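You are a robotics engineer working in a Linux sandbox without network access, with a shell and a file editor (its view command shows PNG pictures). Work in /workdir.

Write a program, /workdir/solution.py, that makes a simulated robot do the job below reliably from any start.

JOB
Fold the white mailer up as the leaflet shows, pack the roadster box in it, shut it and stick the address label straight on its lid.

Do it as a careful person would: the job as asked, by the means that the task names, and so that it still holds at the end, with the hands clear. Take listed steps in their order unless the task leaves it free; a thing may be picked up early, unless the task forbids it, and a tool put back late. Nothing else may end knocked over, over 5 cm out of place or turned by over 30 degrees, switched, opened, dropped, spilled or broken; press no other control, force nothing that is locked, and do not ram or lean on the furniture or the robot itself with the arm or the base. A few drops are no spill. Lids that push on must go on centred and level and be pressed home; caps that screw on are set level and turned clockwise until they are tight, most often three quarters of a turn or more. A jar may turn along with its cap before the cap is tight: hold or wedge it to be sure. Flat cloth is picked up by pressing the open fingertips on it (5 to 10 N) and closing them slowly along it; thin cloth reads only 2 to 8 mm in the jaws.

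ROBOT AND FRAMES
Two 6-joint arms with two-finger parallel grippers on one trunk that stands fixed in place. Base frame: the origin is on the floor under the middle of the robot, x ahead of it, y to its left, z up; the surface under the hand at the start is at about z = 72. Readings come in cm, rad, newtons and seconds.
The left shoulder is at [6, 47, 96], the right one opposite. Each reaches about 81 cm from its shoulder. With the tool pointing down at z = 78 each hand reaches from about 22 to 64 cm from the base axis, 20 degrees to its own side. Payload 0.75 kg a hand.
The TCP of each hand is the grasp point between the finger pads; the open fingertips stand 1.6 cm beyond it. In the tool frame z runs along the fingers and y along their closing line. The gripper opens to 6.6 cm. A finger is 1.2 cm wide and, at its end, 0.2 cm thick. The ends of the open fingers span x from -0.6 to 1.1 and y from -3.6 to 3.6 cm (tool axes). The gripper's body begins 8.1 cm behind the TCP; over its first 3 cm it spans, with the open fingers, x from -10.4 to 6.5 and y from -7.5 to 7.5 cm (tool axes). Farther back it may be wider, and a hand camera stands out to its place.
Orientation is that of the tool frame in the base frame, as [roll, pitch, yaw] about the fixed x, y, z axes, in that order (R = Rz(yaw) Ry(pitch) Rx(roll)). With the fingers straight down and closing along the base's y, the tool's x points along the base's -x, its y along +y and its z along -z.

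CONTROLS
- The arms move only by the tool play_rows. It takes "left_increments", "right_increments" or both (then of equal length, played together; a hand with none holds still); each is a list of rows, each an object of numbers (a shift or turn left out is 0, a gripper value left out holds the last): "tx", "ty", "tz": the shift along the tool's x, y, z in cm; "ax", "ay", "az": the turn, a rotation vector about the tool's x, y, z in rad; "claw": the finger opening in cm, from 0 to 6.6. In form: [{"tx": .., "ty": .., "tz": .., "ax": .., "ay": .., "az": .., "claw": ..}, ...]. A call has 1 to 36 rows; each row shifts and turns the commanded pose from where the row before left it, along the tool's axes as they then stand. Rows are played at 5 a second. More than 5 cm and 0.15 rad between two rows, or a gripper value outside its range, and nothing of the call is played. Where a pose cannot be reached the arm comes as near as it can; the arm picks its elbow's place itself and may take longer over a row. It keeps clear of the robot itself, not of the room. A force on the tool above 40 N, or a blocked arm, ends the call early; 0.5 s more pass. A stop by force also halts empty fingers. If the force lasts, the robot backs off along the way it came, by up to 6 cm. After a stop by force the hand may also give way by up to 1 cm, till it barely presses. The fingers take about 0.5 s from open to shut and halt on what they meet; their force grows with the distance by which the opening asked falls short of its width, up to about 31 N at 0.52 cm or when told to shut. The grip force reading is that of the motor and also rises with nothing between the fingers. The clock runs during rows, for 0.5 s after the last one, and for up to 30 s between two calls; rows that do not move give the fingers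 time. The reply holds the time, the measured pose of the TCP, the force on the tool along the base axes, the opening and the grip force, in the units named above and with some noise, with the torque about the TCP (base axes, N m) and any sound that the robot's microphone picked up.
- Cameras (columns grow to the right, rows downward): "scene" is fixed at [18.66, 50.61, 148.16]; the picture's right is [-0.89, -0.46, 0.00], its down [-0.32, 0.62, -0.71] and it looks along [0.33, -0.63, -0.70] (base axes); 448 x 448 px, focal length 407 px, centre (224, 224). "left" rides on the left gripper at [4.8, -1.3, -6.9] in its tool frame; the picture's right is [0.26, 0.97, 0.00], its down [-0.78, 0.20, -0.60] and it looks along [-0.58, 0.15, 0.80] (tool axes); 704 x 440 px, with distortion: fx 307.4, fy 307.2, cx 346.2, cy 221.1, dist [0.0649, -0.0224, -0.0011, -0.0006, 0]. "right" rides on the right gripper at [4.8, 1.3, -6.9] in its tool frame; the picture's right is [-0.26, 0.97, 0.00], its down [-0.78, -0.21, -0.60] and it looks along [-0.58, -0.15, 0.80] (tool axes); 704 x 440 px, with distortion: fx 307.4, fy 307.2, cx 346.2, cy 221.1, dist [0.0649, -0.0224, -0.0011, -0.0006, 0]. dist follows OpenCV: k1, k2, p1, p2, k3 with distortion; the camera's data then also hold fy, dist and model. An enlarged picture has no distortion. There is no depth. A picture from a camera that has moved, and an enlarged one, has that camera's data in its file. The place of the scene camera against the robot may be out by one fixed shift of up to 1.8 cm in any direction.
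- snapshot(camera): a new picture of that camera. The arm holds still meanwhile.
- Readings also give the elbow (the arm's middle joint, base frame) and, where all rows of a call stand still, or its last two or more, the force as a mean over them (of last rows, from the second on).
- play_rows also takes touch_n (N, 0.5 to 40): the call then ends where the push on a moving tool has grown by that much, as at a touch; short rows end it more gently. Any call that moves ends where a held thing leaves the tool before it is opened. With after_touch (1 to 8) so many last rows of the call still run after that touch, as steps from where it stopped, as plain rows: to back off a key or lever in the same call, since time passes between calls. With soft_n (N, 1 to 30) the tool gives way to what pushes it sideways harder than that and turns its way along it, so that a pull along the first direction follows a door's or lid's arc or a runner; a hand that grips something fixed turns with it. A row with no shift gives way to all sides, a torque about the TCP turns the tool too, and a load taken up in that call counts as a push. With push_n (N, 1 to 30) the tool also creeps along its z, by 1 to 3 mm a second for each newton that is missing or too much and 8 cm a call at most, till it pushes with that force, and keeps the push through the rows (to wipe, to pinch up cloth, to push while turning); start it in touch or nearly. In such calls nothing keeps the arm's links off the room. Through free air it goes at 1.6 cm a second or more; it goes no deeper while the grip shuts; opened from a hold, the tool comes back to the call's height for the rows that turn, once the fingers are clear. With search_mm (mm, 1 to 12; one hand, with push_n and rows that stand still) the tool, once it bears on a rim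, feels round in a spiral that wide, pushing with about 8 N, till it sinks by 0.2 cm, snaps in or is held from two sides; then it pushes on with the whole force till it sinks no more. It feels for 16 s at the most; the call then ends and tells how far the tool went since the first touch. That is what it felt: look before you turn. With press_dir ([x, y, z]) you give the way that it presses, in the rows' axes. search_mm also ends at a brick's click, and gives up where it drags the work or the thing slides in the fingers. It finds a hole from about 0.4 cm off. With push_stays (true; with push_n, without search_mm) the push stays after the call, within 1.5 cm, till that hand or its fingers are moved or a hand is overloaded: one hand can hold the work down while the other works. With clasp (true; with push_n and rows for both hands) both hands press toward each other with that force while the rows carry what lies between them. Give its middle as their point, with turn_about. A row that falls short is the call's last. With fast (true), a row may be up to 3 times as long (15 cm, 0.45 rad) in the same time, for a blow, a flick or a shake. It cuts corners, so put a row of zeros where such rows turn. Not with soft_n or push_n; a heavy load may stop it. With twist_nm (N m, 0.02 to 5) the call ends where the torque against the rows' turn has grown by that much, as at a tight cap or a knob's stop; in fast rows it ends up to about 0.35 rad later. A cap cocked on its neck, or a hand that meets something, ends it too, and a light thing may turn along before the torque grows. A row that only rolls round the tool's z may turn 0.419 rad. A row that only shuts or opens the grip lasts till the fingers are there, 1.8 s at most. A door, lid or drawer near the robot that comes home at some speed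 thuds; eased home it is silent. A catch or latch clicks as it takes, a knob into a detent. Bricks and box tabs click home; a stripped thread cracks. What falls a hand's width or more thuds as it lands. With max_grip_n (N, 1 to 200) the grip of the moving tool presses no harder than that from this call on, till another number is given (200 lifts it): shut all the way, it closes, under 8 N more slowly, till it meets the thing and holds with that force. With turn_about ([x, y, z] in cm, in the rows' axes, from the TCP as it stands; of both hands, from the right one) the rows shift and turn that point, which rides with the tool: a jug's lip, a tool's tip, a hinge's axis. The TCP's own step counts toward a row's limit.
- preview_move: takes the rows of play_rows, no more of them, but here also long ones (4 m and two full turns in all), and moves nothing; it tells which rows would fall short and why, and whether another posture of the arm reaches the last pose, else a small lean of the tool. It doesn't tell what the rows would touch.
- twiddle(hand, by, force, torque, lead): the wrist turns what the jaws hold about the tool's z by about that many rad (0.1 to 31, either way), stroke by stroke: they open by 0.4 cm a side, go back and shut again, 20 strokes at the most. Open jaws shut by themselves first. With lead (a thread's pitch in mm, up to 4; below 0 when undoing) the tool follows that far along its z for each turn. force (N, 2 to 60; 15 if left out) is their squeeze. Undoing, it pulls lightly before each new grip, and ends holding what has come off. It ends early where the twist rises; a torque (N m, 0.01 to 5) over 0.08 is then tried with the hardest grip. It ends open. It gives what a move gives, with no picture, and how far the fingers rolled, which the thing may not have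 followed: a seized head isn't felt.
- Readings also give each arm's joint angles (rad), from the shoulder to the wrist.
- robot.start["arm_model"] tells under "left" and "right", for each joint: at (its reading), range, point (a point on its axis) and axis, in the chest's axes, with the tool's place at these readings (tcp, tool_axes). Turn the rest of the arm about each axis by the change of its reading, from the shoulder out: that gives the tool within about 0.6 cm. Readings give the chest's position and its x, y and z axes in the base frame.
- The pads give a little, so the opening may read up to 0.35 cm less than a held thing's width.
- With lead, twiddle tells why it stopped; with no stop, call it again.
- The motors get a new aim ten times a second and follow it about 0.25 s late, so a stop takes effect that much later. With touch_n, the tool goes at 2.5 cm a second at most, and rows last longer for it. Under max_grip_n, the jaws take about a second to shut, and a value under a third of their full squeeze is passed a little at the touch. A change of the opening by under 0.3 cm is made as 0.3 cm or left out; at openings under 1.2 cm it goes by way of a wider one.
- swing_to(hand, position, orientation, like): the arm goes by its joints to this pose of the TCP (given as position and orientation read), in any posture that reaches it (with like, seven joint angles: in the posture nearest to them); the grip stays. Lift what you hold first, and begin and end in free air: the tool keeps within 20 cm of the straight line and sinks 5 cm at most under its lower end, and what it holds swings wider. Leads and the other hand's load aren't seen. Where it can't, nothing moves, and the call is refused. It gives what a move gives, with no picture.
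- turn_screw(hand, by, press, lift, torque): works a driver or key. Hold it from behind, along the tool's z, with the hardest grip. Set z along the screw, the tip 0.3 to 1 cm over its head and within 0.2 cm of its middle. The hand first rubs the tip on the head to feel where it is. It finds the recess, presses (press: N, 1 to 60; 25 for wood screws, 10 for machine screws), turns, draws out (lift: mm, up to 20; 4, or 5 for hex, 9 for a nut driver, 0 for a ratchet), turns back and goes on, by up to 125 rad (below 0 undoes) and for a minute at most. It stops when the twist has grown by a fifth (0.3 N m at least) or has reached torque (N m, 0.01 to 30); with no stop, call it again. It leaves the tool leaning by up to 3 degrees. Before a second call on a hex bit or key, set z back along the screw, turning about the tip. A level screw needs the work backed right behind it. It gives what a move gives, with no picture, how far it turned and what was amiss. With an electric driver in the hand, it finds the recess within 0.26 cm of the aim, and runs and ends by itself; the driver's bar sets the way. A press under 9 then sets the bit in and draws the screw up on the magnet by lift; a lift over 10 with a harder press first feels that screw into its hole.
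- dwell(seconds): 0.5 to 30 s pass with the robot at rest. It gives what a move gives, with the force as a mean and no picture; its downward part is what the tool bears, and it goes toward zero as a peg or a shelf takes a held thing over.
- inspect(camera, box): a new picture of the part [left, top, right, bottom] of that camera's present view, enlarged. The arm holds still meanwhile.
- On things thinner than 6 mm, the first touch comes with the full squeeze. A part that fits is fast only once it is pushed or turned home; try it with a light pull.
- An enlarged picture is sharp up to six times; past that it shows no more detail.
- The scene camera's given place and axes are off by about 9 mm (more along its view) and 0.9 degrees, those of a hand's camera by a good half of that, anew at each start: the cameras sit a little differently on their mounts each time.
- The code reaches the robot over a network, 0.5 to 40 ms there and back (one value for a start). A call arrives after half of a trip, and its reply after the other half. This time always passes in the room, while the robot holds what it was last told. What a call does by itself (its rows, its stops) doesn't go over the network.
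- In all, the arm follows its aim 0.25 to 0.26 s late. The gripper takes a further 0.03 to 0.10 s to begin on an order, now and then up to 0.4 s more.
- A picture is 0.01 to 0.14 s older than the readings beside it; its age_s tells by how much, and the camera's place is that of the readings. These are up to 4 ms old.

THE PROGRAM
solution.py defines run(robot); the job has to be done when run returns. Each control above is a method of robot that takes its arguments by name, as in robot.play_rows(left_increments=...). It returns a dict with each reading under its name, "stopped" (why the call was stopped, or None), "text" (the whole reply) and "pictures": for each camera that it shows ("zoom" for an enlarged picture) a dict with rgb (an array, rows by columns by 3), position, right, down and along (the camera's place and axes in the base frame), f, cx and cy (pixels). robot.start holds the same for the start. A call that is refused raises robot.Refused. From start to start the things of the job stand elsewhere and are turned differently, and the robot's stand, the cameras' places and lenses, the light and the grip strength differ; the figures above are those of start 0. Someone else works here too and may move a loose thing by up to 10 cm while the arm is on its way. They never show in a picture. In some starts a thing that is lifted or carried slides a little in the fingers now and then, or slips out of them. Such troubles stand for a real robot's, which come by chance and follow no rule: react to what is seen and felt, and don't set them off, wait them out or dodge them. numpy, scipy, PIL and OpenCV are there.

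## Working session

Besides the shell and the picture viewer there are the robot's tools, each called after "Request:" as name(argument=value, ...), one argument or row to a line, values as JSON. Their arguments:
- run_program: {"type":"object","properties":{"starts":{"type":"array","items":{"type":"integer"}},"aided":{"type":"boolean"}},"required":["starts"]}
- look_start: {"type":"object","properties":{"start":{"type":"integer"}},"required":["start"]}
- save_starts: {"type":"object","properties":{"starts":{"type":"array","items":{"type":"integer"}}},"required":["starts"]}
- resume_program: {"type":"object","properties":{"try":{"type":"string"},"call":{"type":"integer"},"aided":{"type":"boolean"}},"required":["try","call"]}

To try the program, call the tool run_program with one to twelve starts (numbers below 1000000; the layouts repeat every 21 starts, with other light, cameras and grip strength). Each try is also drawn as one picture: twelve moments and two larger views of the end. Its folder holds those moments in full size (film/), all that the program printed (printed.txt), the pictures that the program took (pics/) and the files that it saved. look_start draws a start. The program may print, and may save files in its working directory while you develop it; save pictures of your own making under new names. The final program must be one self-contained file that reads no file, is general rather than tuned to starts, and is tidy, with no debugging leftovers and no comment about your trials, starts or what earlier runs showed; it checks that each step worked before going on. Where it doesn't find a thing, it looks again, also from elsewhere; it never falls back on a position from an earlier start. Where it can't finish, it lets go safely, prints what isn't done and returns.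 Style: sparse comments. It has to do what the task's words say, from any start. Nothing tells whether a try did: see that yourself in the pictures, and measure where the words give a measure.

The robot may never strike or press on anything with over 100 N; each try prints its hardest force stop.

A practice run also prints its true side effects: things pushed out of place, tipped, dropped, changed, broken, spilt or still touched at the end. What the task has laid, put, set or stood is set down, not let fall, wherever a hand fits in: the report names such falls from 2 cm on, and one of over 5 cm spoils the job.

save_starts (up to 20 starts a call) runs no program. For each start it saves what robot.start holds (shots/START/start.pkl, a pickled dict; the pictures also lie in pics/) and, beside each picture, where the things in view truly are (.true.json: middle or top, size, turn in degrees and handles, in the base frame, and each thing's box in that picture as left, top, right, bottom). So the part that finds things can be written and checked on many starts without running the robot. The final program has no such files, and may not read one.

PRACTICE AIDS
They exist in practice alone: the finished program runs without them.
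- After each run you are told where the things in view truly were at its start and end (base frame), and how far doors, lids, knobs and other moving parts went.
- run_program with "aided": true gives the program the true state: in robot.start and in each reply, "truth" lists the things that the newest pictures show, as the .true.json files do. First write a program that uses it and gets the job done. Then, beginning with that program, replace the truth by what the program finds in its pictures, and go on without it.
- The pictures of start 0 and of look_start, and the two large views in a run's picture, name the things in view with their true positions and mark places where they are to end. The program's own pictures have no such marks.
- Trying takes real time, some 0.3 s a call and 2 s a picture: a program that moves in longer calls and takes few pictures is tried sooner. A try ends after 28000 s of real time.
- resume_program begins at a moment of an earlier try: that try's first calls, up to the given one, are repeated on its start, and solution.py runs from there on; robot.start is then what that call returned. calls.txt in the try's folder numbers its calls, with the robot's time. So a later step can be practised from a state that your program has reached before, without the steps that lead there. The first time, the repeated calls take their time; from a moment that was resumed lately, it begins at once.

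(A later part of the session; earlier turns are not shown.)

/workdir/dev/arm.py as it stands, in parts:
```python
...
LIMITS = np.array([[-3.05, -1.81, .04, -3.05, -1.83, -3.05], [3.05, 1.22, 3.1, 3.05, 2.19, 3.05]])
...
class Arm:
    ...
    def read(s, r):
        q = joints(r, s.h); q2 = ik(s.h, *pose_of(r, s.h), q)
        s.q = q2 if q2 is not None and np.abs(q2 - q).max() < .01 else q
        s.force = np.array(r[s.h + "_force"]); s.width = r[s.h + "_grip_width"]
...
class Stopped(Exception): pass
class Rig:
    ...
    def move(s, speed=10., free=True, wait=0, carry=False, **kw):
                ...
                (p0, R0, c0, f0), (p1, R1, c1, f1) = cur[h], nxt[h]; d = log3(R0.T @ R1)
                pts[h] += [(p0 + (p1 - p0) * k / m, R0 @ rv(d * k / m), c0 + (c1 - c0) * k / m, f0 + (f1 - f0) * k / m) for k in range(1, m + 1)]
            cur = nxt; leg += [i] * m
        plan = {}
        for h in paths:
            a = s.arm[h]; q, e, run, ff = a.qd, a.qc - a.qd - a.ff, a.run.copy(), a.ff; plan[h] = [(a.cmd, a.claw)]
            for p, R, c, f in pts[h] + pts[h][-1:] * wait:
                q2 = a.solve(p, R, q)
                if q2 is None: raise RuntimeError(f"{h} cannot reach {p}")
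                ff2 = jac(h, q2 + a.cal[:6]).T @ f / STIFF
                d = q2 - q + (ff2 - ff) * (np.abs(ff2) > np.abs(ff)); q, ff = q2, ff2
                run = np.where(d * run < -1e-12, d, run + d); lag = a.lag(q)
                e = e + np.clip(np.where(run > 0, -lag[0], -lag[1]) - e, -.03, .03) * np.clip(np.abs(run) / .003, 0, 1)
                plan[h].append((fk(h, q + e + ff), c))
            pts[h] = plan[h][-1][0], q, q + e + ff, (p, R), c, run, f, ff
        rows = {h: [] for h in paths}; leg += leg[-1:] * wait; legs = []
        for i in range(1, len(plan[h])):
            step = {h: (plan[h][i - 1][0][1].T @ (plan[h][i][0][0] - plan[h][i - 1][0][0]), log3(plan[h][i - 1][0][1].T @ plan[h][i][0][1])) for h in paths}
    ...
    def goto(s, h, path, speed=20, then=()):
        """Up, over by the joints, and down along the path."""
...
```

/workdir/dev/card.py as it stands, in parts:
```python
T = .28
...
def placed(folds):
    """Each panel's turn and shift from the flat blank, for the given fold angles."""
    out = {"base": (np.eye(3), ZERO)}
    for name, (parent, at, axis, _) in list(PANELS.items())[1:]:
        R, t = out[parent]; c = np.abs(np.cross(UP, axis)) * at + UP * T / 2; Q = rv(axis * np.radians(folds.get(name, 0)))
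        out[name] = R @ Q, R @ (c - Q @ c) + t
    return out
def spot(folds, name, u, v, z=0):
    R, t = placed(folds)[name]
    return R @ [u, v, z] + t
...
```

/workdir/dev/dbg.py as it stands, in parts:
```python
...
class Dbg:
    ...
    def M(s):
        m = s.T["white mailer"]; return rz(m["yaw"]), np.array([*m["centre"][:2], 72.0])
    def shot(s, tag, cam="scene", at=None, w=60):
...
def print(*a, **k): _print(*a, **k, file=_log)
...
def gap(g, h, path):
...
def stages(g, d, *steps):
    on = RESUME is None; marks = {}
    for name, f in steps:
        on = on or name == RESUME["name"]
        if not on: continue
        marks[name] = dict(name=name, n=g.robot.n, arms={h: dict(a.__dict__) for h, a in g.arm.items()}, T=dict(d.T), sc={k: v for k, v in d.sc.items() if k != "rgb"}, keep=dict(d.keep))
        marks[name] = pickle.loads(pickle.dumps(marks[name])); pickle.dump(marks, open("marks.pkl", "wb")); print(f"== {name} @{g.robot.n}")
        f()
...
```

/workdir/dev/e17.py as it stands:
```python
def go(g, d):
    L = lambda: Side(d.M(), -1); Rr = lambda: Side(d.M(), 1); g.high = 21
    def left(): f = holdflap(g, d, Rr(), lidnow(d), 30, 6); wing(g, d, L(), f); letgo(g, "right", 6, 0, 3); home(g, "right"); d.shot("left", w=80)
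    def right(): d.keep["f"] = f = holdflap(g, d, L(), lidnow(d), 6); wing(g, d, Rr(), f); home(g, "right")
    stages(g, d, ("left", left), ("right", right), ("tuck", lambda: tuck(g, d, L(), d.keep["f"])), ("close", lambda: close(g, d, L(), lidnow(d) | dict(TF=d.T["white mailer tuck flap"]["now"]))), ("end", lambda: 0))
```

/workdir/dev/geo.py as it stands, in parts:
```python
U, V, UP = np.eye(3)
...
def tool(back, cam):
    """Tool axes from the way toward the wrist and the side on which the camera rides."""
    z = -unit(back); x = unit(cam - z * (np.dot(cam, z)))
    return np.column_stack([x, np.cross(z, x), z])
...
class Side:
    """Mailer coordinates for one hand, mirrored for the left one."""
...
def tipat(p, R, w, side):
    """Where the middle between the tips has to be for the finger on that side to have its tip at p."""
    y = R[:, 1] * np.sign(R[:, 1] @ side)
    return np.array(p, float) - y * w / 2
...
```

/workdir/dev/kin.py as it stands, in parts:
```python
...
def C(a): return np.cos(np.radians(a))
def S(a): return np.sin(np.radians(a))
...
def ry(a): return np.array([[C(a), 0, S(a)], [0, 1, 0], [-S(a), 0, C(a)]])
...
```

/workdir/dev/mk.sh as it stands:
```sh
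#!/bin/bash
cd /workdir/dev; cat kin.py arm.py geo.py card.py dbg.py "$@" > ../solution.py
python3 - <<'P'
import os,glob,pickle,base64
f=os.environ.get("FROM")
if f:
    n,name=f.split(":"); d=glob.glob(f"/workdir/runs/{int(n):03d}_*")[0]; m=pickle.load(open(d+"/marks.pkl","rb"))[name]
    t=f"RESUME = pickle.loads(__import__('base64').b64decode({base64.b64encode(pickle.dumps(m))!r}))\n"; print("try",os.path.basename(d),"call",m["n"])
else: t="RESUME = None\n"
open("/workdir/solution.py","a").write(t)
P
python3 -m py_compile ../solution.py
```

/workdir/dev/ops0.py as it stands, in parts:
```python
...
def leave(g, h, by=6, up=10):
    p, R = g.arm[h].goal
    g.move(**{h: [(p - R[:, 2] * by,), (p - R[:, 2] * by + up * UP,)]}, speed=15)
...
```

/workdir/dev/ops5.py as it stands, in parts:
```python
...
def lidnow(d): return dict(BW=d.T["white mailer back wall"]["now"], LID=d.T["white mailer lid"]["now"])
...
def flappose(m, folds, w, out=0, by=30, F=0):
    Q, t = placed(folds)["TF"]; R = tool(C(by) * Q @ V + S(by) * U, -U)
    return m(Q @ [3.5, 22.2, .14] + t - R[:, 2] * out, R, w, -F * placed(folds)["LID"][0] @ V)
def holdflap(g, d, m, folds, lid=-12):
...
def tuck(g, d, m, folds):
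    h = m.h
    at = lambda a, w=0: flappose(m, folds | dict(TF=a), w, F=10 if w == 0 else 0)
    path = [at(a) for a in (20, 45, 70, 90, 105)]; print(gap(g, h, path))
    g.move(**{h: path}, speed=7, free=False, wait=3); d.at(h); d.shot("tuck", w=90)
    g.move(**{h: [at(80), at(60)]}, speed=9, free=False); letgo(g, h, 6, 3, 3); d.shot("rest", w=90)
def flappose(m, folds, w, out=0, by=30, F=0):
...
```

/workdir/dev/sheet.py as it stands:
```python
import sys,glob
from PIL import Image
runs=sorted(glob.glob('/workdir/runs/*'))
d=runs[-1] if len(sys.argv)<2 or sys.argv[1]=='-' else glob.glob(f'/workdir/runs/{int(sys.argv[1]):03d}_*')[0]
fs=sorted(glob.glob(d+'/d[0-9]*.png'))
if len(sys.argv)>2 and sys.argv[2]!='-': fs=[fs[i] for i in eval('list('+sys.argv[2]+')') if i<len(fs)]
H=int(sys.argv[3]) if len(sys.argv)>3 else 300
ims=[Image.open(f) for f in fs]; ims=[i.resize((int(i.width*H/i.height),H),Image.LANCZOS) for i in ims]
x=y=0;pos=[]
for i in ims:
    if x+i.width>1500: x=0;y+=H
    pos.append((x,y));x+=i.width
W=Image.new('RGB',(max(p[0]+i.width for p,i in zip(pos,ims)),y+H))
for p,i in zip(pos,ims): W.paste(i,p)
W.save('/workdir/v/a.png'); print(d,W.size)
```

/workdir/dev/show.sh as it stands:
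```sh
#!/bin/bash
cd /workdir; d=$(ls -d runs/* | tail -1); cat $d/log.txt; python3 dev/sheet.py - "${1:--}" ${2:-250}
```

Request:
resume_program(
  try="083_start8",
  call=292,
  aided=true,
)

```text
start 8: the program ran to its end; ended at 534 s after 52 calls; force stops 0; side effects: none; picture: runs/085_start8/film.png
truly, at the start (base frame, cm): white mailer middle [37.9, -1.5, 72.1], turned -85.0 degrees; roadster box middle [53.6, 31.9, 73.7], turned 41.0 degrees; white mailer inside top [38.3, -1.5, 72.3], turned -85.0 degrees; address label middle [52.9, -34.6, 79.5], turned -79.0 degrees; white mailer left outer wall middle [36.9, 9.7, 72.1], turned to -0.0 degrees (shut 90.0, open 0.0); white mailer left wall top middle [36.6, 12.4, 72.1], turned to 0.0 degrees (shut 90.0, open 0.0); white mailer left front ear middle [29.4, 8.5, 72.1], turned to -0.0 degrees (shut 90.0, open 0.0); white mailer left inner wall middle [36.4, 15.1, 72.1], turned to 0.0 degrees (shut 90.0, open 0.0); white mailer left back ear middle [44.4, 9.9, 72.1], turned to 0.0 degrees (shut 90.0, open 0.0); white mailer right front ear middle [31.3, -12.9, 72.1], turned to -0.0 degrees (shut 90.0, open 0.0); white mailer front wall middle [30.3, -2.2, 72.1], turned to 0.0 degrees (shut 90.0, open 0.0); white mailer right outer wall middle [38.9, -12.7, 72.1], turned to -0.0 degrees (shut 90.0, open 0.0); white mailer right wall top middle [39.1, -15.4, 72.1], turned to 0.0 degrees (shut 90.0, open 0.0); white mailer right inner wall middle [39.4, -18.1, 72.1], turned to 0.0 degrees (shut 90.0, open 0.0); white mailer back wall middle [45.5, -0.8, 72.1], turned to -0.0 degrees (shut 90.0, open 0.0); white mailer left lid wing middle [52.2, 9.2, 72.1], turned to 0.0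 degrees (shut 90.0, open 0.0)
truly, at the end (base frame, cm): white mailer middle [35.2, -1.4, 72.1], turned -84.0 degrees; roadster box middle [34.4, -1.3, 74.0], turned -85.0 degrees; address label middle [52.9, -34.6, 79.5], turned -79.0 degrees; white mailer tuck flap middle [42.2, -0.7, 89.0], turned to 0.1 degrees (shut 90.0, open 0.0); white mailer left lid wing middle [38.8, 7.0, 82.4], turned to 79.5 degrees (shut 90.0, open 0.0); white mailer lid middle [41.2, -0.8, 82.0], turned to -7.7 degrees (shut 90.0, open 0.0); white mailer right lid wing middle [40.3, -8.8, 82.4], turned to 82.0 degrees (shut 90.0, open 0.0); white mailer left wall top middle [34.4, 7.1, 77.0], turned to 88.9 degrees (shut 90.0, open 0.0); white mailer back wall middle [40.5, -0.8, 74.6], turned to 89.6 degrees (shut 90.0, open 0.0); white mailer left inner wall middle [34.4, 6.8, 74.6], turned to 90.3 degrees (shut 90.0, open 0.0); white mailer left outer wall middle [34.4, 7.5, 74.6], turned to 89.4 degrees (shut 90.0, open 0.0); white mailer right wall top middle [36.1, -9.8, 76.9], turned to 90.7 degrees (shut 90.0, open 0.0); white mailer front wall middle [30.0, -1.9, 74.5], turned to 89.5 degrees (shut 90.0, open 0.0); white mailer right outer wall middle [36.1, -10.2, 74.6], turned to 89.4 degrees (shut 90.0, open 0.0); label feeder middle [57.1, -33.7, 75.7], turned -79.0 degrees; mailer leaflet middle [79.8, -14.0, 85.3], turned -88.0 degrees
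truly, parts that move: white mailer left outer wall turns from 90 (shut) to 0 (open) degrees: -0 at the start, -0 to 89.4 on the way, 89.4 at the end; white mailer left wall top turns from 90 (shut) to 0 (open) degrees: 0 at the start, 0 to 89 on the way, 88.9 at the end; white mailer left front ear turns from 90 (shut) to 0 (open) degrees: -0 at the start, -0 to -0 on the way, -0 at the end; white mailer left inner wall turns from 90 (shut) to 0 (open) degrees: 0 at the start, 0 to 90.3 on the way, 90.3 at the end; white mailer left back ear turns from 90 (shut) to 0 (open) degrees: 0 at the start, 0 to 89.5 on the way, 89.4 at the end; white mailer right front ear turns from 90 (shut) to 0 (open) degrees: -0 at the start, -0 to -0 on the way, -0 at the end; white mailer front wall turns from 90 (shut) to 0 (open) degrees: 0 at the start, 0 to 89.5 on the way, 89.5 at the end; white mailer right outer wall turns from 90 (shut) to 0 (open) degrees: -0 at the start, -0 to 89.4 on the way, 89.4 at the end
```

```bash
cd /workdir; dev/show.sh - 280
```

```text
== left @292
stand 81.0 gap 27.0 body z 20.4 feeder 19.3 q4..6 [0.4 0.7 2.1] [0.4 0.7 2.1]
     r tip [ 3.85  8.89 16.71] err [-0.15  0.05  0.17] F [ 4.2 -4.2  3.2] w 0.21
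     r tip [ 4.24  4.05 17.11] err [0.24 0.05 0.1 ] F [-7.   4.4  6.5] w 0.17
stand 13.4 gap 9.5 body z 9.9 feeder 37.1 q4..6 [ 1.2  0.5 -2.5] [ 2.1  1.2 -2.1]
     l tip [-5.67  2.3  10.71] err [ 0.08 -0.13 -0.11] F [-5.  -4.3  1.8] w 0.0
[0] rest: BW=91 FW=89 LBE=90 LIW=90 LLW=80 LOW=89 LWT=89 LID=6 ROW=89 RWT=91 M=[36.1, -0.4, 72.1] -91.0 t0
[1] left: BW=91 FW=89 LIW=90 LLW=80 LOW=89 LWT=89 LID=-2 ROW=89 RWT=91 TF=5 M=[35.8, -0.5, 72.1] -91.0 t0
== right @315
stand -0.4 gap 23.1 body z 7.6 feeder 32.9 q4..6 [-1.8  0.8  2.4] [0.2 1.3 4.2]
     l tip [-3.96  5.17 17.02] err [ 0.04 -0.08 -0.06] F [-0.8  0.1  6. ] w 0.17
     l tip [-3.98  4.94 17.  ] err [ 0.02  0.03 -0.08] F [5.5 5.5 8. ] w 0.17
stand 13.6 gap 6.1 body z 10.2 feeder 9.0 q4..6 [ 1.1  0.5 -2.5] [ 2.2  1.1 -2.1]
     r tip [ 5.78  2.63 10.8 ] err [ 0.06 -0.22 -0.23] F [ 3.1 -3.8  2.4] w 0.0
[2] rest: BW=91 FW=90 LBE=89 LIW=90 LLW=80 LOW=89 LWT=89 LID=-1 RLW=82 ROW=89 RWT=91 TF=2 M=[35.7, -0.3, 72.1] -91.0 t0
== tuck @335
stand -0.5 gap 23.3 body z 7.6 feeder 33.1 q4..6 [-1.8  0.8  2.5] [-0.   1.3  4.2]
  ! 336 left hand out of reach, approached as far as the arm can: row 10 (row 10: joint 6 at its end (1 is at the shoulder); short by 1.7 cm and 0.07 rad)
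     l tip [-3.94  4.1  16.63] err [ 0.06 -0.99  1.68] F [ 0.4 -0.7  4.4] w 0.17
[3] tuck: BW=90 FW=90 LIW=90 LLW=80 LOW=89 LWT=89 RLW=82 ROW=89 RWT=91 TF=36 M=[35.7, -0.3, 72.2] -90.0 t0
  ! 339 left hand out of reach, approached as far as the arm can: row 5 (row 5: the arm is stretched; short by 0.4 cm and 0.087 rad)
  ! 341 left hand out of reach, approached as far as the arm can: row 1 (row 1: the arm is stretched; short by 4.4 cm and 0.035 rad)
STOPPED the left hand did not get there 
     l tip [-3.63  6.38 18.02] err [ 1.5   0.44 -9.18] F [-1.8 -3.   0.5] w 2.97
     r tip [31.64 -5.71 20.9 ] err [-0.06 -0.01 -0.1 ] F [-0.  -1.3  1.1] w 0.0
[4] stop: BW=90 FW=90 LIW=90 LLW=80 LOW=89 LWT=89 LID=-8 RLW=82 ROW=89 RWT=91 M=[35.2, -1.4, 72.1] -84.0 t0
[5] stop: BW=90 FW=90 LIW=90 LLW=80 LOW=89 LWT=89 LID=-8 RLW=82 ROW=89 RWT=91 M=[35.2, -1.4, 72.1] -84.0 t0
[6] stop: BW=90 FW=90 LIW=90 LLW=80 LOW=89 LWT=89 LID=-8 RLW=82 ROW=89 RWT=91 M=[35.2, -1.4, 72.1] -84.0 t0
/workdir/runs/085_start8 (1400, 560)
```

```bash
cd /workdir/dev; python3 - <<'E'
s=open('ops5.py').read()
s=s.replace('''R = tool(C(by) * Q @ V + S(by) * U, -U)
    return m(Q @ [4,''','''R = tool(C(by) * Q @ V + S(by) * U, -U if by > 20 else U)
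    return m(Q @ [4,''')
open('ops5.py','w').write(s)
s=open('arm.py').read()
s=s.replace('''                if q2 is None: raise RuntimeError(f"{h} cannot reach {p}")
''','''                if q2 is None or (q2 < LIMITS[0]).any() or (q2 > LIMITS[1]).any(): raise Stopped(f"{h} cannot reach {p} {q2}")
''')
open('arm.py','w').write(s)
E
sed -i 's/letgo(g, h, 6, 3, 3); d.shot("rest", w=90)/letgo(g, h, 4, 3, 3); d.shot("rest", w=90)/' ops5.py
cd ..; FROM=85:right dev/mk.sh ops0.py ops1.py ops2.py ops3.py ops4.py ops5.py e17.py
```

```text
try 085_start8 call 315
```

Request:
resume_program(
  try="085_start8",
  call=315,
  aided=true,
)

```text
start 8: the program ran to its end; ended at 549 s after 46 calls; force stops 0; side effects: none; picture: runs/086_start8/film.png
truly, at the start (base frame, cm): white mailer middle [37.9, -1.5, 72.1], turned -85.0 degrees; roadster box middle [53.6, 31.9, 73.7], turned 41.0 degrees; white mailer inside top [38.3, -1.5, 72.3], turned -85.0 degrees; address label middle [52.9, -34.6, 79.5], turned -79.0 degrees; white mailer left outer wall middle [36.9, 9.7, 72.1], turned to -0.0 degrees (shut 90.0, open 0.0); white mailer left wall top middle [36.6, 12.4, 72.1], turned to 0.0 degrees (shut 90.0, open 0.0); white mailer left front ear middle [29.4, 8.5, 72.1], turned to -0.0 degrees (shut 90.0, open 0.0); white mailer left inner wall middle [36.4, 15.1, 72.1], turned to 0.0 degrees (shut 90.0, open 0.0); white mailer left back ear middle [44.4, 9.9, 72.1], turned to 0.0 degrees (shut 90.0, open 0.0); white mailer right front ear middle [31.3, -12.9, 72.1], turned to -0.0 degrees (shut 90.0, open 0.0); white mailer front wall middle [30.3, -2.2, 72.1], turned to 0.0 degrees (shut 90.0, open 0.0); white mailer right outer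 wall middle [38.9, -12.7, 72.1], turned to -0.0 degrees (shut 90.0, open 0.0); white mailer right wall top middle [39.1, -15.4, 72.1], turned to 0.0 degrees (shut 90.0, open 0.0); white mailer right inner wall middle [39.4, -18.1, 72.1], turned to 0.0 degrees (shut 90.0, open 0.0); white mailer back wall middle [45.5, -0.8, 72.1], turned to -0.0 degrees (shut 90.0, open 0.0); white mailer left lid wing middle [52.2, 9.2, 72.1], turned to 0.0 degrees (shut 90.0, open 0.0)
truly, at the end (base frame, cm): white mailer middle [35.9, -0.7, 72.1], turned -90.0 degrees; roadster box middle [35.0, -0.6, 74.0], turned -91.0 degrees; white mailer inside top [36.3, -0.7, 72.3], turned -90.0 degrees; address label middle [52.9, -34.6, 79.5], turned -79.0 degrees; white mailer front wall middle [30.6, -0.7, 74.5], turned to 89.5 degrees (shut 90.0, open 0.0); white mailer tuck flap middle [37.7, -0.7, 88.0], turned to 51.0 degrees (shut 90.0, open 0.0); white mailer lid middle [40.3, -0.7, 82.0], turned to 8.0 degrees (shut 90.0, open 0.0); white mailer left lid wing middle [38.5, 7.3, 81.8], turned to 79.6 degrees (shut 90.0, open 0.0); white mailer left wall top middle [35.8, 7.8, 77.0], turned to 89.0 degrees (shut 90.0, open 0.0); white mailer left inner wall middle [35.8, 7.4, 74.6], turned to 90.2 degrees (shut 90.0, open 0.0); white mailer right lid wing middle [38.6, -8.6, 81.8], turned to 83.4 degrees (shut 90.0, open 0.0); white mailer left outer wall middle [35.8, 8.2, 74.6], turned to 89.4 degrees (shut 90.0, open 0.0); white mailer right wall top middle [35.9, -9.2, 76.9], turned to 90.7 degrees (shut 90.0, open 0.0); white mailer back wall middle [41.1, -0.7, 74.6], turned to 90.9 degrees (shut 90.0, open 0.0); white mailer right outer wall middle [35.9, -9.6, 74.6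], turned to 89.4 degrees (shut 90.0, open 0.0); label feeder middle [57.1, -33.7, 75.7], turned -79.0 degrees
truly, parts that move: white mailer left outer wall turns from 90 (shut) to 0 (open) degrees: -0 at the start, -0 to 89.4 on the way, 89.4 at the end; white mailer left wall top turns from 90 (shut) to 0 (open) degrees: 0 at the start, 0 to 89 on the way, 89 at the end; white mailer left front ear turns from 90 (shut) to 0 (open) degrees: -0 at the start, -0 to -0 on the way, -0 at the end; white mailer left inner wall turns from 90 (shut) to 0 (open) degrees: 0 at the start, 0 to 90.3 on the way, 90.2 at the end; white mailer left back ear turns from 90 (shut) to 0 (open) degrees: 0 at the start, 0 to 89.4 on the way, 89.4 at the end; white mailer right front ear turns from 90 (shut) to 0 (open) degrees: -0 at the start, -0 to -0 on the way, -0 at the end; white mailer front wall turns from 90 (shut) to 0 (open) degrees: 0 at the start, 0 to 89.5 on the way, 89.5 at the end; white mailer right outer wall turns from 90 (shut) to 0 (open) degrees: -0 at the start, -0 to 89.4 on the way, 89.4 at the end
```

```bash
cd /workdir; dev/show.sh - 280
```

```text
== right @315
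stand -0.4 gap 18.2 body z 7.6 feeder 31.8 q4..6 [-1.8  0.8 -0.8] [0.2 1.4 1. ]
     l tip [-4.12  5.22 16.8 ] err [-0.12 -0.02 -0.27] F [-6.1 -4.9  0.8] w 0.17
     l tip [-4.16  5.05 16.81] err [-0.16  0.14 -0.27] F [7.  7.  8.6] w 0.17
stand 13.6 gap 3.1 body z 10.2 feeder 9.0 q4..6 [ 1.1  0.5 -2.5] [ 2.2  1.1 -2.1]
     r tip [ 5.74  2.67 10.79] err [ 0.02 -0.18 -0.24] F [ 4.9 -3.9  1.3] w 0.0
[0] rest: BW=91 FW=90 LBE=89 LIW=90 LLW=80 LOW=89 LWT=89 LID=-2 RLW=83 ROW=89 RWT=91 TF=2 M=[35.6, -0.4, 72.1] -90.0 t0
== tuck @335
stand -0.6 gap 18.3 body z 7.6 feeder 31.8 q4..6 [-1.8  0.8 -0.6] [-0.   1.3  1. ]
     l tip [-3.99  4.9  14.97] err [ 0.01 -0.18  0.02] F [-4.9 -0.7 14. ] w 0.17
[1] tuck: BW=90 FW=90 LIW=90 LLW=80 LOW=89 LWT=89 LID=-7 RLW=83 ROW=89 RWT=91 TF=97 M=[35.8, -0.5, 72.2] -89.0 t0
[2] rest: BW=90 FW=90 LIW=90 LLW=80 LOW=89 LWT=89 LID=-2 RLW=83 ROW=89 RWT=91 TF=50 M=[35.7, -0.5, 72.1] -90.0 t0
== close @342
stand 1.0 gap 19.1 body z 8.5 feeder 30.0 q4..6 [-0.6  0.9  2.5] [0.1 1.6 3.3]
     l tip [-0.96  4.17 17.15] err [0.04 0.   0.32] F [9.4 7.7 1.3] w 0.0
[3] close: BW=90 FW=90 LIW=90 LLW=80 LOW=89 LWT=89 LID=-2 RLW=83 ROW=89 RWT=91 TF=50 M=[35.7, -0.5, 72.1] -90.0 t0
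     l tip [-0.96  2.6  16.42] err [0.04 0.19 0.71] F [7.9 7.  2.4] w 0.0
[4] close: BW=90 FW=90 LIW=90 LLW=80 LOW=89 LWT=89 LID=4 RLW=83 ROW=89 RWT=91 TF=56 M=[35.7, -0.5, 72.1] -90.0 t0
     l tip [-0.9   1.12 15.43] err [0.1  0.23 0.87] F [6.2 5.5 2.9] w 0.0
[5] close: BW=90 FW=90 LIW=90 LLW=80 LOW=89 LWT=89 LID=10 RLW=83 ROW=89 RWT=91 TF=70 M=[35.7, -0.5, 72.1] -90.0 t0
     l tip [-0.82 -1.01 13.99] err [0.18 0.05 0.91] F [6.  3.6 2.7] w 0.0
[6] close: BW=90 FW=90 LIW=90 LLW=80 LOW=89 LWT=89 LID=22 RLW=83 ROW=89 RWT=91 TF=78 M=[35.7, -0.6, 72.1] -90.0 t0
     l tip [-0.78 -2.77 12.09] err [0.32 0.04 1.06] F [5.9 1.1 3.1] w 0.0
[7] close: BW=91 FW=90 LIW=90 LLW=80 LOW=89 LWT=89 LID=36 RLW=83 ROW=89 RWT=91 TF=84 M=[35.9, -0.7, 72.1] -90.0 t0
     l tip [-1.09 -4.08  9.26] err [ 0.11 -0.09  0.11] F [1.1 0.7 2. ] w 0.0
[8] close: BW=91 FW=90 LIW=90 LLW=80 LOW=89 LWT=89 LID=8 RLW=83 ROW=89 RWT=91 TF=54 M=[35.9, -0.7, 72.1] -90.0 t0
STOPPED left cannot reach [31.65  0.5  80.33] [ 1.19  0.66  1.47 -0.42  0.93  3.09]
     l tip [-1.09 -4.08  9.26] err [ 0.11 -0.09  0.11] F [1.1 0.7 2. ] w 0.0
     r tip [31.31 -5.94 20.68] err [ 0.01 -0.04 -0.32] F [ 0.9 -0.5  0.2] w 0.0
[9] stop: BW=91 FW=90 LIW=90 LLW=80 LOW=89 LWT=89 LID=8 RLW=83 ROW=89 RWT=91 TF=51 M=[35.9, -0.7, 72.1] -90.0 t0
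[10] stop: BW=91 FW=90 LIW=90 LLW=80 LOW=89 LWT=89 LID=8 RLW=83 ROW=89 RWT=91 TF=51 M=[35.9, -0.7, 72.1] -90.0 t0
[11] stop: BW=91 FW=90 LIW=90 LLW=80 LOW=89 LWT=89 LID=8 RLW=83 ROW=89 RWT=91 TF=51 M=[35.9, -0.7, 72.1] -90.0 t0
/workdir/runs/086_start8 (1400, 840)
```

View /workdir/v/a.png

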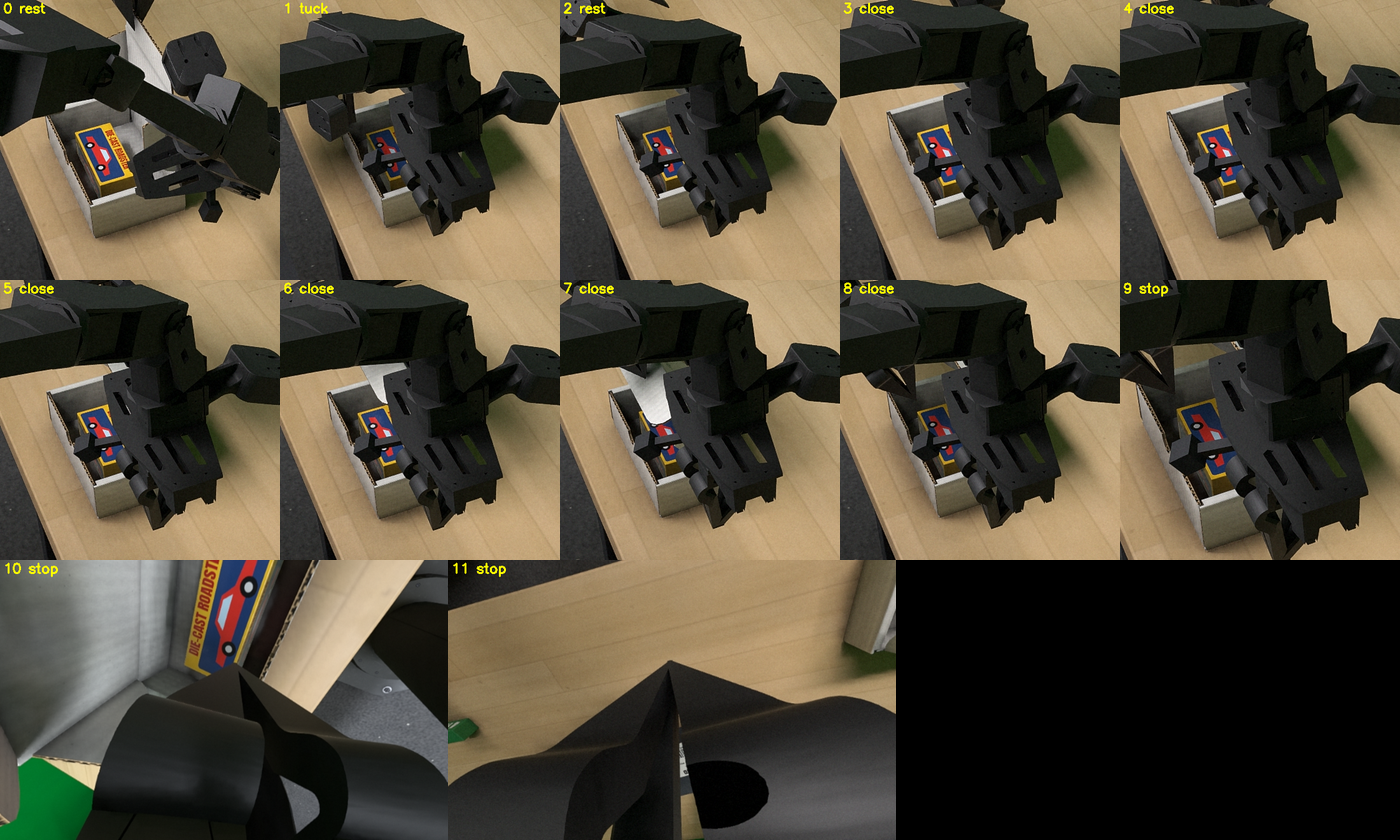

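```bash
cd /workdir/dev; cat >> ops5.py <<'E'
def close(g, d, m, folds):
    h = m.h
    def at(lid, tf, F=0, G=0, wide=0, back=0):
        by = np.interp(lid, [20, 70], [0, 30]); R = tool([0, -S(by), C(by)], U); y = np.array([0, C(by), S(by)]); f = folds | dict(LID=lid, TF=tf)
        Q, t = placed(f)["LID"]; tip = spot(f, "TF", 1, 22.55, 0)
        w = min(5, (Q.T @ (tip - t))[2] / -(Q[:, 2] @ y)) + wide
        return m(tip + y * w / 2 - R[:, 2] * back, R, w, -F * Q[:, 1] + G * Q[:, 2])
    def on(lid, G):
        R = tool([0, -S(25), C(25)], U); Q = placed(folds | dict(LID=lid))["LID"][0]
        return m(tipat(spot(folds | dict(LID=lid), "LID", 1, 18.2, 0), R, 5.5, V), R, 5.5, G * Q[:, 2])
    l, a = folds["LID"], folds["TF"]
    path = [at(l, a, 0, 0, 1.5), at(l + 6, 75, 4, 0, 1.2), at(12, 92, 7, 1, .6), at(25, 102, 8, 2), at(40, 108, 8, 4), at(52, 112, 8, 4), at(62, 114, 8, 4), at(68, 114, 8, 4), at(75, 112, 8, 4), on(77, 4), on(85, 8), on(91, 16)]
    g.goto(h, [at(l, a - 12, 0, 0, 1.5, 3)], then=path); print(gap(g, h, path))
    g.move(**{h: path[:3]}, speed=5, free=False); d.at(h); d.shot("close", cam="right")
    for x in path[3:]: g.move(**{h: [x]}, speed=5, free=False); d.at(h); d.shot("close", cam="right")
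    leave(g, h, 4, 3); d.shot("left", cam="right")
def watch(g, h, at, az, by=60, far=24):
    back = np.array([S(by) * C(az), S(by) * S(az), C(by)]); R = tool(back, UP) @ ry(35)
    g.goto(h, [(at + far * back + R @ [-4.8, 0, 8.5], R, 6.6)])
E
cat > e17.py <<'E'
def go(g, d):
    L = lambda: Side(d.M(), -1); Rr = lambda: Side(d.M(), 1); g.high = 21
    def shutlid(): watch(g, "right", d.M()[1] + 7 * UP, -95, 65); close(g, d, L(), lidnow(d) | dict(TF=d.T["white mailer tuck flap"]["now"]))
    stages(g, d, ("close", shutlid), ("end", lambda: 0))
E
cd ..; FROM=86:close dev/mk.sh ops0.py ops1.py ops2.py ops3.py ops4.py ops5.py e17.py
```

```text
try 086_start8 call 342
```

Request:
resume_program(
  try="086_start8",
  call=342,
  aided=true,
)

```text
start 8: the program ran to its end; ended at 543 s after 8 calls; force stops 0; side effects: none; picture: runs/087_start8/film.png
truly, at the start (base frame, cm): white mailer middle [37.9, -1.5, 72.1], turned -85.0 degrees; roadster box middle [53.6, 31.9, 73.7], turned 41.0 degrees; white mailer inside top [38.3, -1.5, 72.3], turned -85.0 degrees; address label middle [52.9, -34.6, 79.5], turned -79.0 degrees; white mailer left outer wall middle [36.9, 9.7, 72.1], turned to -0.0 degrees (shut 90.0, open 0.0); white mailer left wall top middle [36.6, 12.4, 72.1], turned to 0.0 degrees (shut 90.0, open 0.0); white mailer left front ear middle [29.4, 8.5, 72.1], turned to -0.0 degrees (shut 90.0, open 0.0); white mailer left inner wall middle [36.4, 15.1, 72.1], turned to 0.0 degrees (shut 90.0, open 0.0); white mailer left back ear middle [44.4, 9.9, 72.1], turned to 0.0 degrees (shut 90.0, open 0.0); white mailer right front ear middle [31.3, -12.9, 72.1], turned to -0.0 degrees (shut 90.0, open 0.0); white mailer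 front wall middle [30.3, -2.2, 72.1], turned to 0.0 degrees (shut 90.0, open 0.0); white mailer right outer wall middle [38.9, -12.7, 72.1], turned to -0.0 degrees (shut 90.0, open 0.0); white mailer right wall top middle [39.1, -15.4, 72.1], turned to 0.0 degrees (shut 90.0, open 0.0); white mailer right inner wall middle [39.4, -18.1, 72.1], turned to 0.0 degrees (shut 90.0, open 0.0); white mailer back wall middle [45.5, -0.8, 72.1], turned to -0.0 degrees (shut 90.0, open 0.0); white mailer left lid wing middle [52.2, 9.2, 72.1], turned to 0.0 degrees (shut 90.0, open 0.0)
truly, at the end (base frame, cm): white mailer middle [35.7, -0.5, 72.1], turned -90.0 degrees; roadster box middle [34.9, -0.4, 74.0], turned -91.0 degrees; white mailer inside top [36.1, -0.5, 72.3], turned -90.0 degrees; address label middle [52.9, -34.6, 79.5], turned -79.0 degrees; white mailer right lid wing middle [39.5, -8.4, 82.2], turned to 83.4 degrees (shut 90.0, open 0.0); white mailer right wall top middle [35.7, -9.0, 76.9], turned to 90.7 degrees (shut 90.0, open 0.0); white mailer right outer wall middle [35.7, -9.4, 74.6], turned to 89.4 degrees (shut 90.0, open 0.0); white mailer right inner wall middle [35.7, -8.7, 74.6], turned to 88.4 degrees (shut 90.0, open 0.0); white mailer tuck flap middle [39.8, -0.5, 88.5], turned to 49.8 degrees (shut 90.0, open 0.0); white mailer lid middle [41.1, -0.5, 82.0], turned to -2.3 degrees (shut 90.0, open 0.0); white mailer front wall middle [30.4, -0.5, 74.5], turned to 89.5 degrees (shut 90.0, open 0.0); white mailer back wall middle [40.9, -0.5, 74.6], turned to 90.0 degrees (shut 90.0, open 0.0); white mailer left lid wing middle [39.5, 7.5, 82.2], turned to 79.5 degrees (shut 90.0, open 0.0); white mailer left wall top middle [35.7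, 8.0, 77.0], turned to 88.9 degrees (shut 90.0, open 0.0); white mailer left inner wall middle [35.7, 7.6, 74.6], turned to 90.2 degrees (shut 90.0, open 0.0); white mailer left front ear middle [32.7, 8.0, 74.4], turned to 89.4 degrees (shut 90.0, open 0.0)
truly, parts that move: white mailer left outer wall turns from 90 (shut) to 0 (open) degrees: -0 at the start, -0 to 89.4 on the way, 89.4 at the end; white mailer left wall top turns from 90 (shut) to 0 (open) degrees: 0 at the start, 0 to 88.9 on the way, 88.9 at the end; white mailer left front ear turns from 90 (shut) to 0 (open) degrees: -0 at the start, -0 to 89.4 on the way, 89.4 at the end; white mailer left inner wall turns from 90 (shut) to 0 (open) degrees: 0 at the start, 0 to 90.2 on the way, 90.2 at the end; white mailer left back ear turns from 90 (shut) to 0 (open) degrees: 0 at the start, 0 to 0 on the way, 0 at the end; white mailer right front ear turns from 90 (shut) to 0 (open) degrees: -0 at the start, -0 to 89.4 on the way, 89.4 at the end; white mailer front wall turns from 90 (shut) to 0 (open) degrees: 0 at the start, 0 to 89.5 on the way, 89.5 at the end; white mailer right outer wall turns from 90 (shut) to 0 (open) degrees: -0 at the start, -0 to 89.4 on the way, 89.4 at the end
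```

```bash
cd /workdir; dev/show.sh - 230
```

```text
== close @342
STOPPED left cannot reach [41.61  0.5  92.07]
     l tip [-4.5   1.06 32.3 ] err [-0.03  0.07  0.1 ] F [ 0.3 -1.  -2.7] w 2.97
     r tip [12.49 -1.06 13.94] err [-0.01  0.03  0.05] F [1.  1.  4.7] w 6.61
[0] stop: BW=90 FW=90 LIW=90 LLW=80 LWT=89 LID=-2 RFE=89 RIW=88 RLW=83 ROW=89 RWT=91 TF=50 M=[35.7, -0.5, 72.1] -90.0 t0
[1] stop: BW=90 FW=90 LIW=90 LLW=80 LOW=89 LWT=89 LID=-2 RIW=88 RLW=83 ROW=89 RWT=91 TF=50 M=[35.7, -0.5, 72.1] -90.0 t0
[2] stop: BW=90 FW=90 LFE=89 LIW=90 LLW=80 LWT=89 LID=-2 RIW=88 RLW=83 ROW=89 RWT=91 TF=50 M=[35.7, -0.5, 72.1] -90.0 t0
/workdir/runs/087_start8 (966, 230)
```

View /workdir/v/a.png

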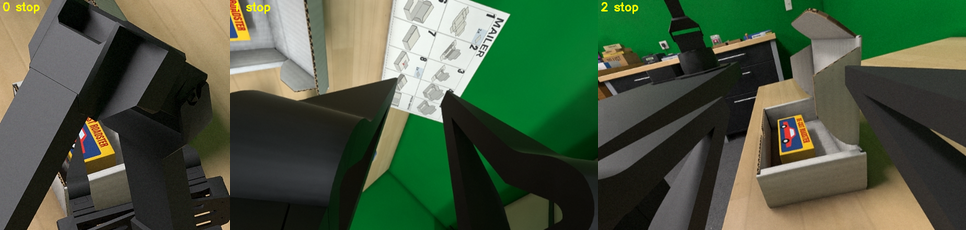

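```bash
cd /workdir/dev; sed -i 's/by = np.interp(lid, \[20, 70\], \[0, 30\]); R = tool(\[0, -S(by), C(by)\], U)/by = np.interp(lid, [20, 70], [10, 30]); R = tool([0, -S(by), C(by)], U)/' ops5.py; sed -i 's/-95, 65)/-92, 72, 28)/' e17.py
cd ..; FROM=86:close dev/mk.sh ops0.py ops1.py ops2.py ops3.py ops4.py ops5.py e17.py
```

```text
try 086_start8 call 342
```

Request:
resume_program(
  try="086_start8",
  call=342,
  aided=true,
)

```text
start 8: the program ran to its end; ended at 542 s after 7 calls; force stops 1, the hardest at 40 N; side effects: none; picture: runs/088_start8/film.png
truly, at the start (base frame, cm): white mailer middle [37.9, -1.5, 72.1], turned -85.0 degrees; roadster box middle [53.6, 31.9, 73.7], turned 41.0 degrees; white mailer inside top [38.3, -1.5, 72.3], turned -85.0 degrees; address label middle [52.9, -34.6, 79.5], turned -79.0 degrees; white mailer left outer wall middle [36.9, 9.7, 72.1], turned to -0.0 degrees (shut 90.0, open 0.0); white mailer left wall top middle [36.6, 12.4, 72.1], turned to 0.0 degrees (shut 90.0, open 0.0); white mailer left front ear middle [29.4, 8.5, 72.1], turned to -0.0 degrees (shut 90.0, open 0.0); white mailer left inner wall middle [36.4, 15.1, 72.1], turned to 0.0 degrees (shut 90.0, open 0.0); white mailer left back ear middle [44.4, 9.9, 72.1], turned to 0.0 degrees (shut 90.0, open 0.0); white mailer right front ear middle [31.3, -12.9, 72.1], turned to -0.0 degrees (shut 90.0, open 0.0); white mailer front wall middle [30.3, -2.2, 72.1], turned to 0.0 degrees (shut 90.0, open 0.0); white mailer right outer wall middle [38.9, -12.7, 72.1], turned to -0.0 degrees (shut 90.0, open 0.0); white mailer right wall top middle [39.1, -15.4, 72.1], turned to 0.0 degrees (shut 90.0, open 0.0); white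 mailer right inner wall middle [39.4, -18.1, 72.1], turned to 0.0 degrees (shut 90.0, open 0.0); white mailer back wall middle [45.5, -0.8, 72.1], turned to -0.0 degrees (shut 90.0, open 0.0); white mailer left lid wing middle [52.2, 9.2, 72.1], turned to 0.0 degrees (shut 90.0, open 0.0)
truly, at the end (base frame, cm): white mailer middle [35.7, -0.5, 72.1], turned -90.0 degrees; roadster box middle [34.9, -0.4, 74.0], turned -91.0 degrees; white mailer inside top [36.1, -0.5, 72.3], turned -90.0 degrees; address label middle [52.9, -34.6, 79.5], turned -79.0 degrees; white mailer tuck flap middle [39.8, -0.5, 88.5], turned to 49.8 degrees (shut 90.0, open 0.0); white mailer right lid wing middle [39.5, -8.4, 82.2], turned to 83.4 degrees (shut 90.0, open 0.0); white mailer left lid wing middle [39.5, 7.5, 82.2], turned to 79.5 degrees (shut 90.0, open 0.0); white mailer right wall top middle [35.7, -9.0, 76.9], turned to 90.7 degrees (shut 90.0, open 0.0); white mailer lid middle [41.1, -0.5, 82.0], turned to -2.3 degrees (shut 90.0, open 0.0); white mailer right outer wall middle [35.7, -9.4, 74.6], turned to 89.4 degrees (shut 90.0, open 0.0); white mailer right inner wall middle [35.7, -8.7, 74.6], turned to 88.4 degrees (shut 90.0, open 0.0); white mailer left wall top middle [35.7, 8.0, 77.0], turned to 88.9 degrees (shut 90.0, open 0.0); white mailer left inner wall middle [35.7, 7.6, 74.6], turned to 90.2 degrees (shut 90.0, open 0.0); white mailer left outer wall middle [35.7, 8.3, 74.6], turned to 89.4 degrees (shut 90.0, open 0.0); white mailer left front ear middle [32.7, 8.0, 74.4], turned to 89.4 degrees (shut 90.0, open 0.0); white mailer back wall middle [40.9, -0.5, 74.6], turned to 90.0 degrees (shut 90.0, open 0.0)
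truly, parts that move: white mailer left outer wall turns from 90 (shut) to 0 (open) degrees: -0 at the start, -0 to 89.4 on the way, 89.4 at the end; white mailer left wall top turns from 90 (shut) to 0 (open) degrees: 0 at the start, 0 to 88.9 on the way, 88.9 at the end; white mailer left front ear turns from 90 (shut) to 0 (open) degrees: -0 at the start, -0 to 89.4 on the way, 89.4 at the end; white mailer left inner wall turns from 90 (shut) to 0 (open) degrees: 0 at the start, 0 to 90.2 on the way, 90.2 at the end; white mailer left back ear turns from 90 (shut) to 0 (open) degrees: 0 at the start, 0 to 0 on the way, 0 at the end; white mailer right front ear turns from 90 (shut) to 0 (open) degrees: -0 at the start, -0 to -0 on the way, -0 at the end; white mailer front wall turns from 90 (shut) to 0 (open) degrees: 0 at the start, 0 to 89.5 on the way, 89.5 at the end; white mailer right outer wall turns from 90 (shut) to 0 (open) degrees: -0 at the start, -0 to 89.4 on the way, 89.4 at the end
```

```bash
cd /workdir; dev/show.sh - 230 | sed 's/ [LR][IO]W=[0-9]*//g; s/ [LR]WT=[0-9]*//g; s/ [LR][FB]E=[0-9]*//g'
```

```text
== close @342
  ! 346 stops so far: 1, the hardest at 40 N stopped (right hand): the force on the tool passed its limit at 40 N (the readings are from after the stop)
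STOPPED stopped (right hand): the force on the tool passed its limit at 40 N (the readings are from after the stop); the commanded pose is now the measured one
     l tip [-4.36  1.08 21.91] err [0.12 0.09 0.44] F [0.3 0.4 0.3] w 2.97
     r tip [16.93  0.15 15.28] err [ -0.15   0.75 -36.03] F [ 0.4 -0.2  6. ] w 6.61
[0] stop: BW=90 LLW=80 LID=-2 RLW=83 TF=50 M=[35.7, -0.5, 72.1] -90.0 t0
[1] stop: BW=90 FW=90 LLW=80 LID=-2 RLW=83 TF=50 M=[35.7, -0.5, 72.1] -90.0 t0
[2] stop: BW=90 LLW=80 LID=-2 RLW=83 TF=50 M=[35.7, -0.5, 72.1] -90.0 t0
/workdir/runs/088_start8 (966, 230)
```

View /workdir/v/a.png

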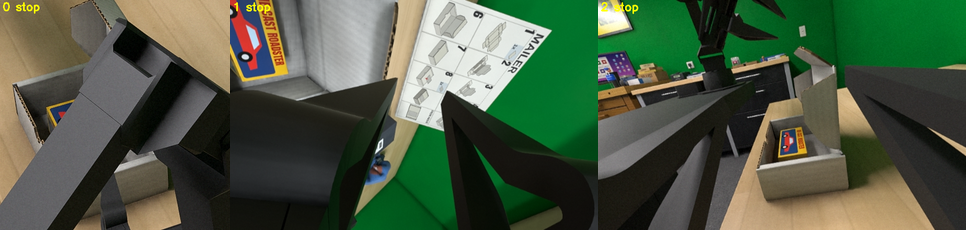

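```bash
cd /workdir/dev; sed -i 's/-92, 72, 28)/-92, 62, 27)/' e17.py
cat > show.sh <<'E'
#!/bin/bash
cd /workdir; d=$(ls -d runs/* | tail -1); if [ -n "$Q" ]; then sed 's/ [LR][IO]W=[0-9]*//g; s/ [LR]WT=[0-9]*//g; s/ [LR][FB]E=[0-9]*//g' $d/log.txt; else cat $d/log.txt; fi; python3 dev/sheet.py - "${1:--}" ${2:-250}
E
cd ..; FROM=86:close dev/mk.sh ops0.py ops1.py ops2.py ops3.py ops4.py ops5.py e17.py
```

```text
try 086_start8 call 342
```

Request:
resume_program(
  try="086_start8",
  call=342,
  aided=true,
)

```text
start 8: the program ran to its end; ended at 561 s after 29 calls; force stops 0; side effects: none; picture: runs/089_start8/film.png
truly, at the start (base frame, cm): white mailer middle [37.9, -1.5, 72.1], turned -85.0 degrees; roadster box middle [53.6, 31.9, 73.7], turned 41.0 degrees; white mailer inside top [38.3, -1.5, 72.3], turned -85.0 degrees; address label middle [52.9, -34.6, 79.5], turned -79.0 degrees; white mailer left outer wall middle [36.9, 9.7, 72.1], turned to -0.0 degrees (shut 90.0, open 0.0); white mailer left wall top middle [36.6, 12.4, 72.1], turned to 0.0 degrees (shut 90.0, open 0.0); white mailer left front ear middle [29.4, 8.5, 72.1], turned to -0.0 degrees (shut 90.0, open 0.0); white mailer left inner wall middle [36.4, 15.1, 72.1], turned to 0.0 degrees (shut 90.0, open 0.0); white mailer left back ear middle [44.4, 9.9, 72.1], turned to 0.0 degrees (shut 90.0, open 0.0); white mailer right front ear middle [31.3, -12.9, 72.1], turned to -0.0 degrees (shut 90.0, open 0.0); white mailer front wall middle [30.3, -2.2, 72.1], turned to 0.0 degrees (shut 90.0, open 0.0); white mailer right outer wall middle [38.9, -12.7, 72.1], turned to -0.0 degrees (shut 90.0, open 0.0); white mailer right wall top middle [39.1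, -15.4, 72.1], turned to 0.0 degrees (shut 90.0, open 0.0); white mailer right inner wall middle [39.4, -18.1, 72.1], turned to 0.0 degrees (shut 90.0, open 0.0); white mailer back wall middle [45.5, -0.8, 72.1], turned to -0.0 degrees (shut 90.0, open 0.0); white mailer left lid wing middle [52.2, 9.2, 72.1], turned to 0.0 degrees (shut 90.0, open 0.0)
truly, at the end (base frame, cm): white mailer middle [34.8, 0.0, 72.1], turned -86.0 degrees; roadster box middle [33.9, 0.1, 74.0], turned -87.0 degrees; white mailer inside top [35.2, 0.0, 72.3], turned -86.0 degrees; address label middle [52.9, -34.6, 79.5], turned -79.0 degrees; white mailer tuck flap middle [29.9, -0.3, 83.0], turned to 46.4 degrees (shut 90.0, open 0.0); white mailer lid middle [35.9, 0.1, 80.1], turned to 50.3 degrees (shut 90.0, open 0.0); white mailer front wall middle [29.6, -0.3, 74.5], turned to 90.3 degrees (shut 90.0, open 0.0); white mailer left lid wing middle [34.2, 7.8, 78.9], turned to 87.1 degrees (shut 90.0, open 0.0); white mailer right lid wing middle [35.3, -7.8, 78.9], turned to 87.1 degrees (shut 90.0, open 0.0); white mailer left wall top middle [34.2, 8.5, 76.9], turned to 93.7 degrees (shut 90.0, open 0.0); white mailer left front ear middle [31.2, 8.3, 74.4], turned to 89.4 degrees (shut 90.0, open 0.0); white mailer right wall top middle [35.4, -8.5, 76.9], turned to 90.7 degrees (shut 90.0, open 0.0); white mailer left inner wall middle [34.2, 8.1, 74.6], turned to 85.4 degrees (shut 90.0, open 0.0); white mailer left outer wall middle [34.2, 8.9, 74.6], turned to 89.4 degrees (shut 90.0, open 0.0); white mailer right inner wall middle [35.3, -8.1, 74.6], turned to 88.4 degrees (shut 90.0, open 0.0); white mailer right outer wall middle [35.4, -8.8, 74.6], turned to 89.4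 degrees (shut 90.0, open 0.0)
truly, parts that move: white mailer left outer wall turns from 90 (shut) to 0 (open) degrees: -0 at the start, -0 to 89.5 on the way, 89.4 at the end; white mailer left wall top turns from 90 (shut) to 0 (open) degrees: 0 at the start, 0 to 95.4 on the way, 93.7 at the end; white mailer left front ear turns from 90 (shut) to 0 (open) degrees: -0 at the start, -0 to 89.4 on the way, 89.4 at the end; white mailer left inner wall turns from 90 (shut) to 0 (open) degrees: 0 at the start, 0 to 90.3 on the way, 85.4 at the end; white mailer left back ear turns from 90 (shut) to 0 (open) degrees: 0 at the start, 0 to 0 on the way, 0 at the end; white mailer right front ear turns from 90 (shut) to 0 (open) degrees: -0 at the start, -0 to -0 on the way, -0 at the end; white mailer front wall turns from 90 (shut) to 0 (open) degrees: 0 at the start, 0 to 90.3 on the way, 90.3 at the end; white mailer right outer wall turns from 90 (shut) to 0 (open) degrees: -0 at the start, -0 to 89.4 on the way, 89.4 at the end
```

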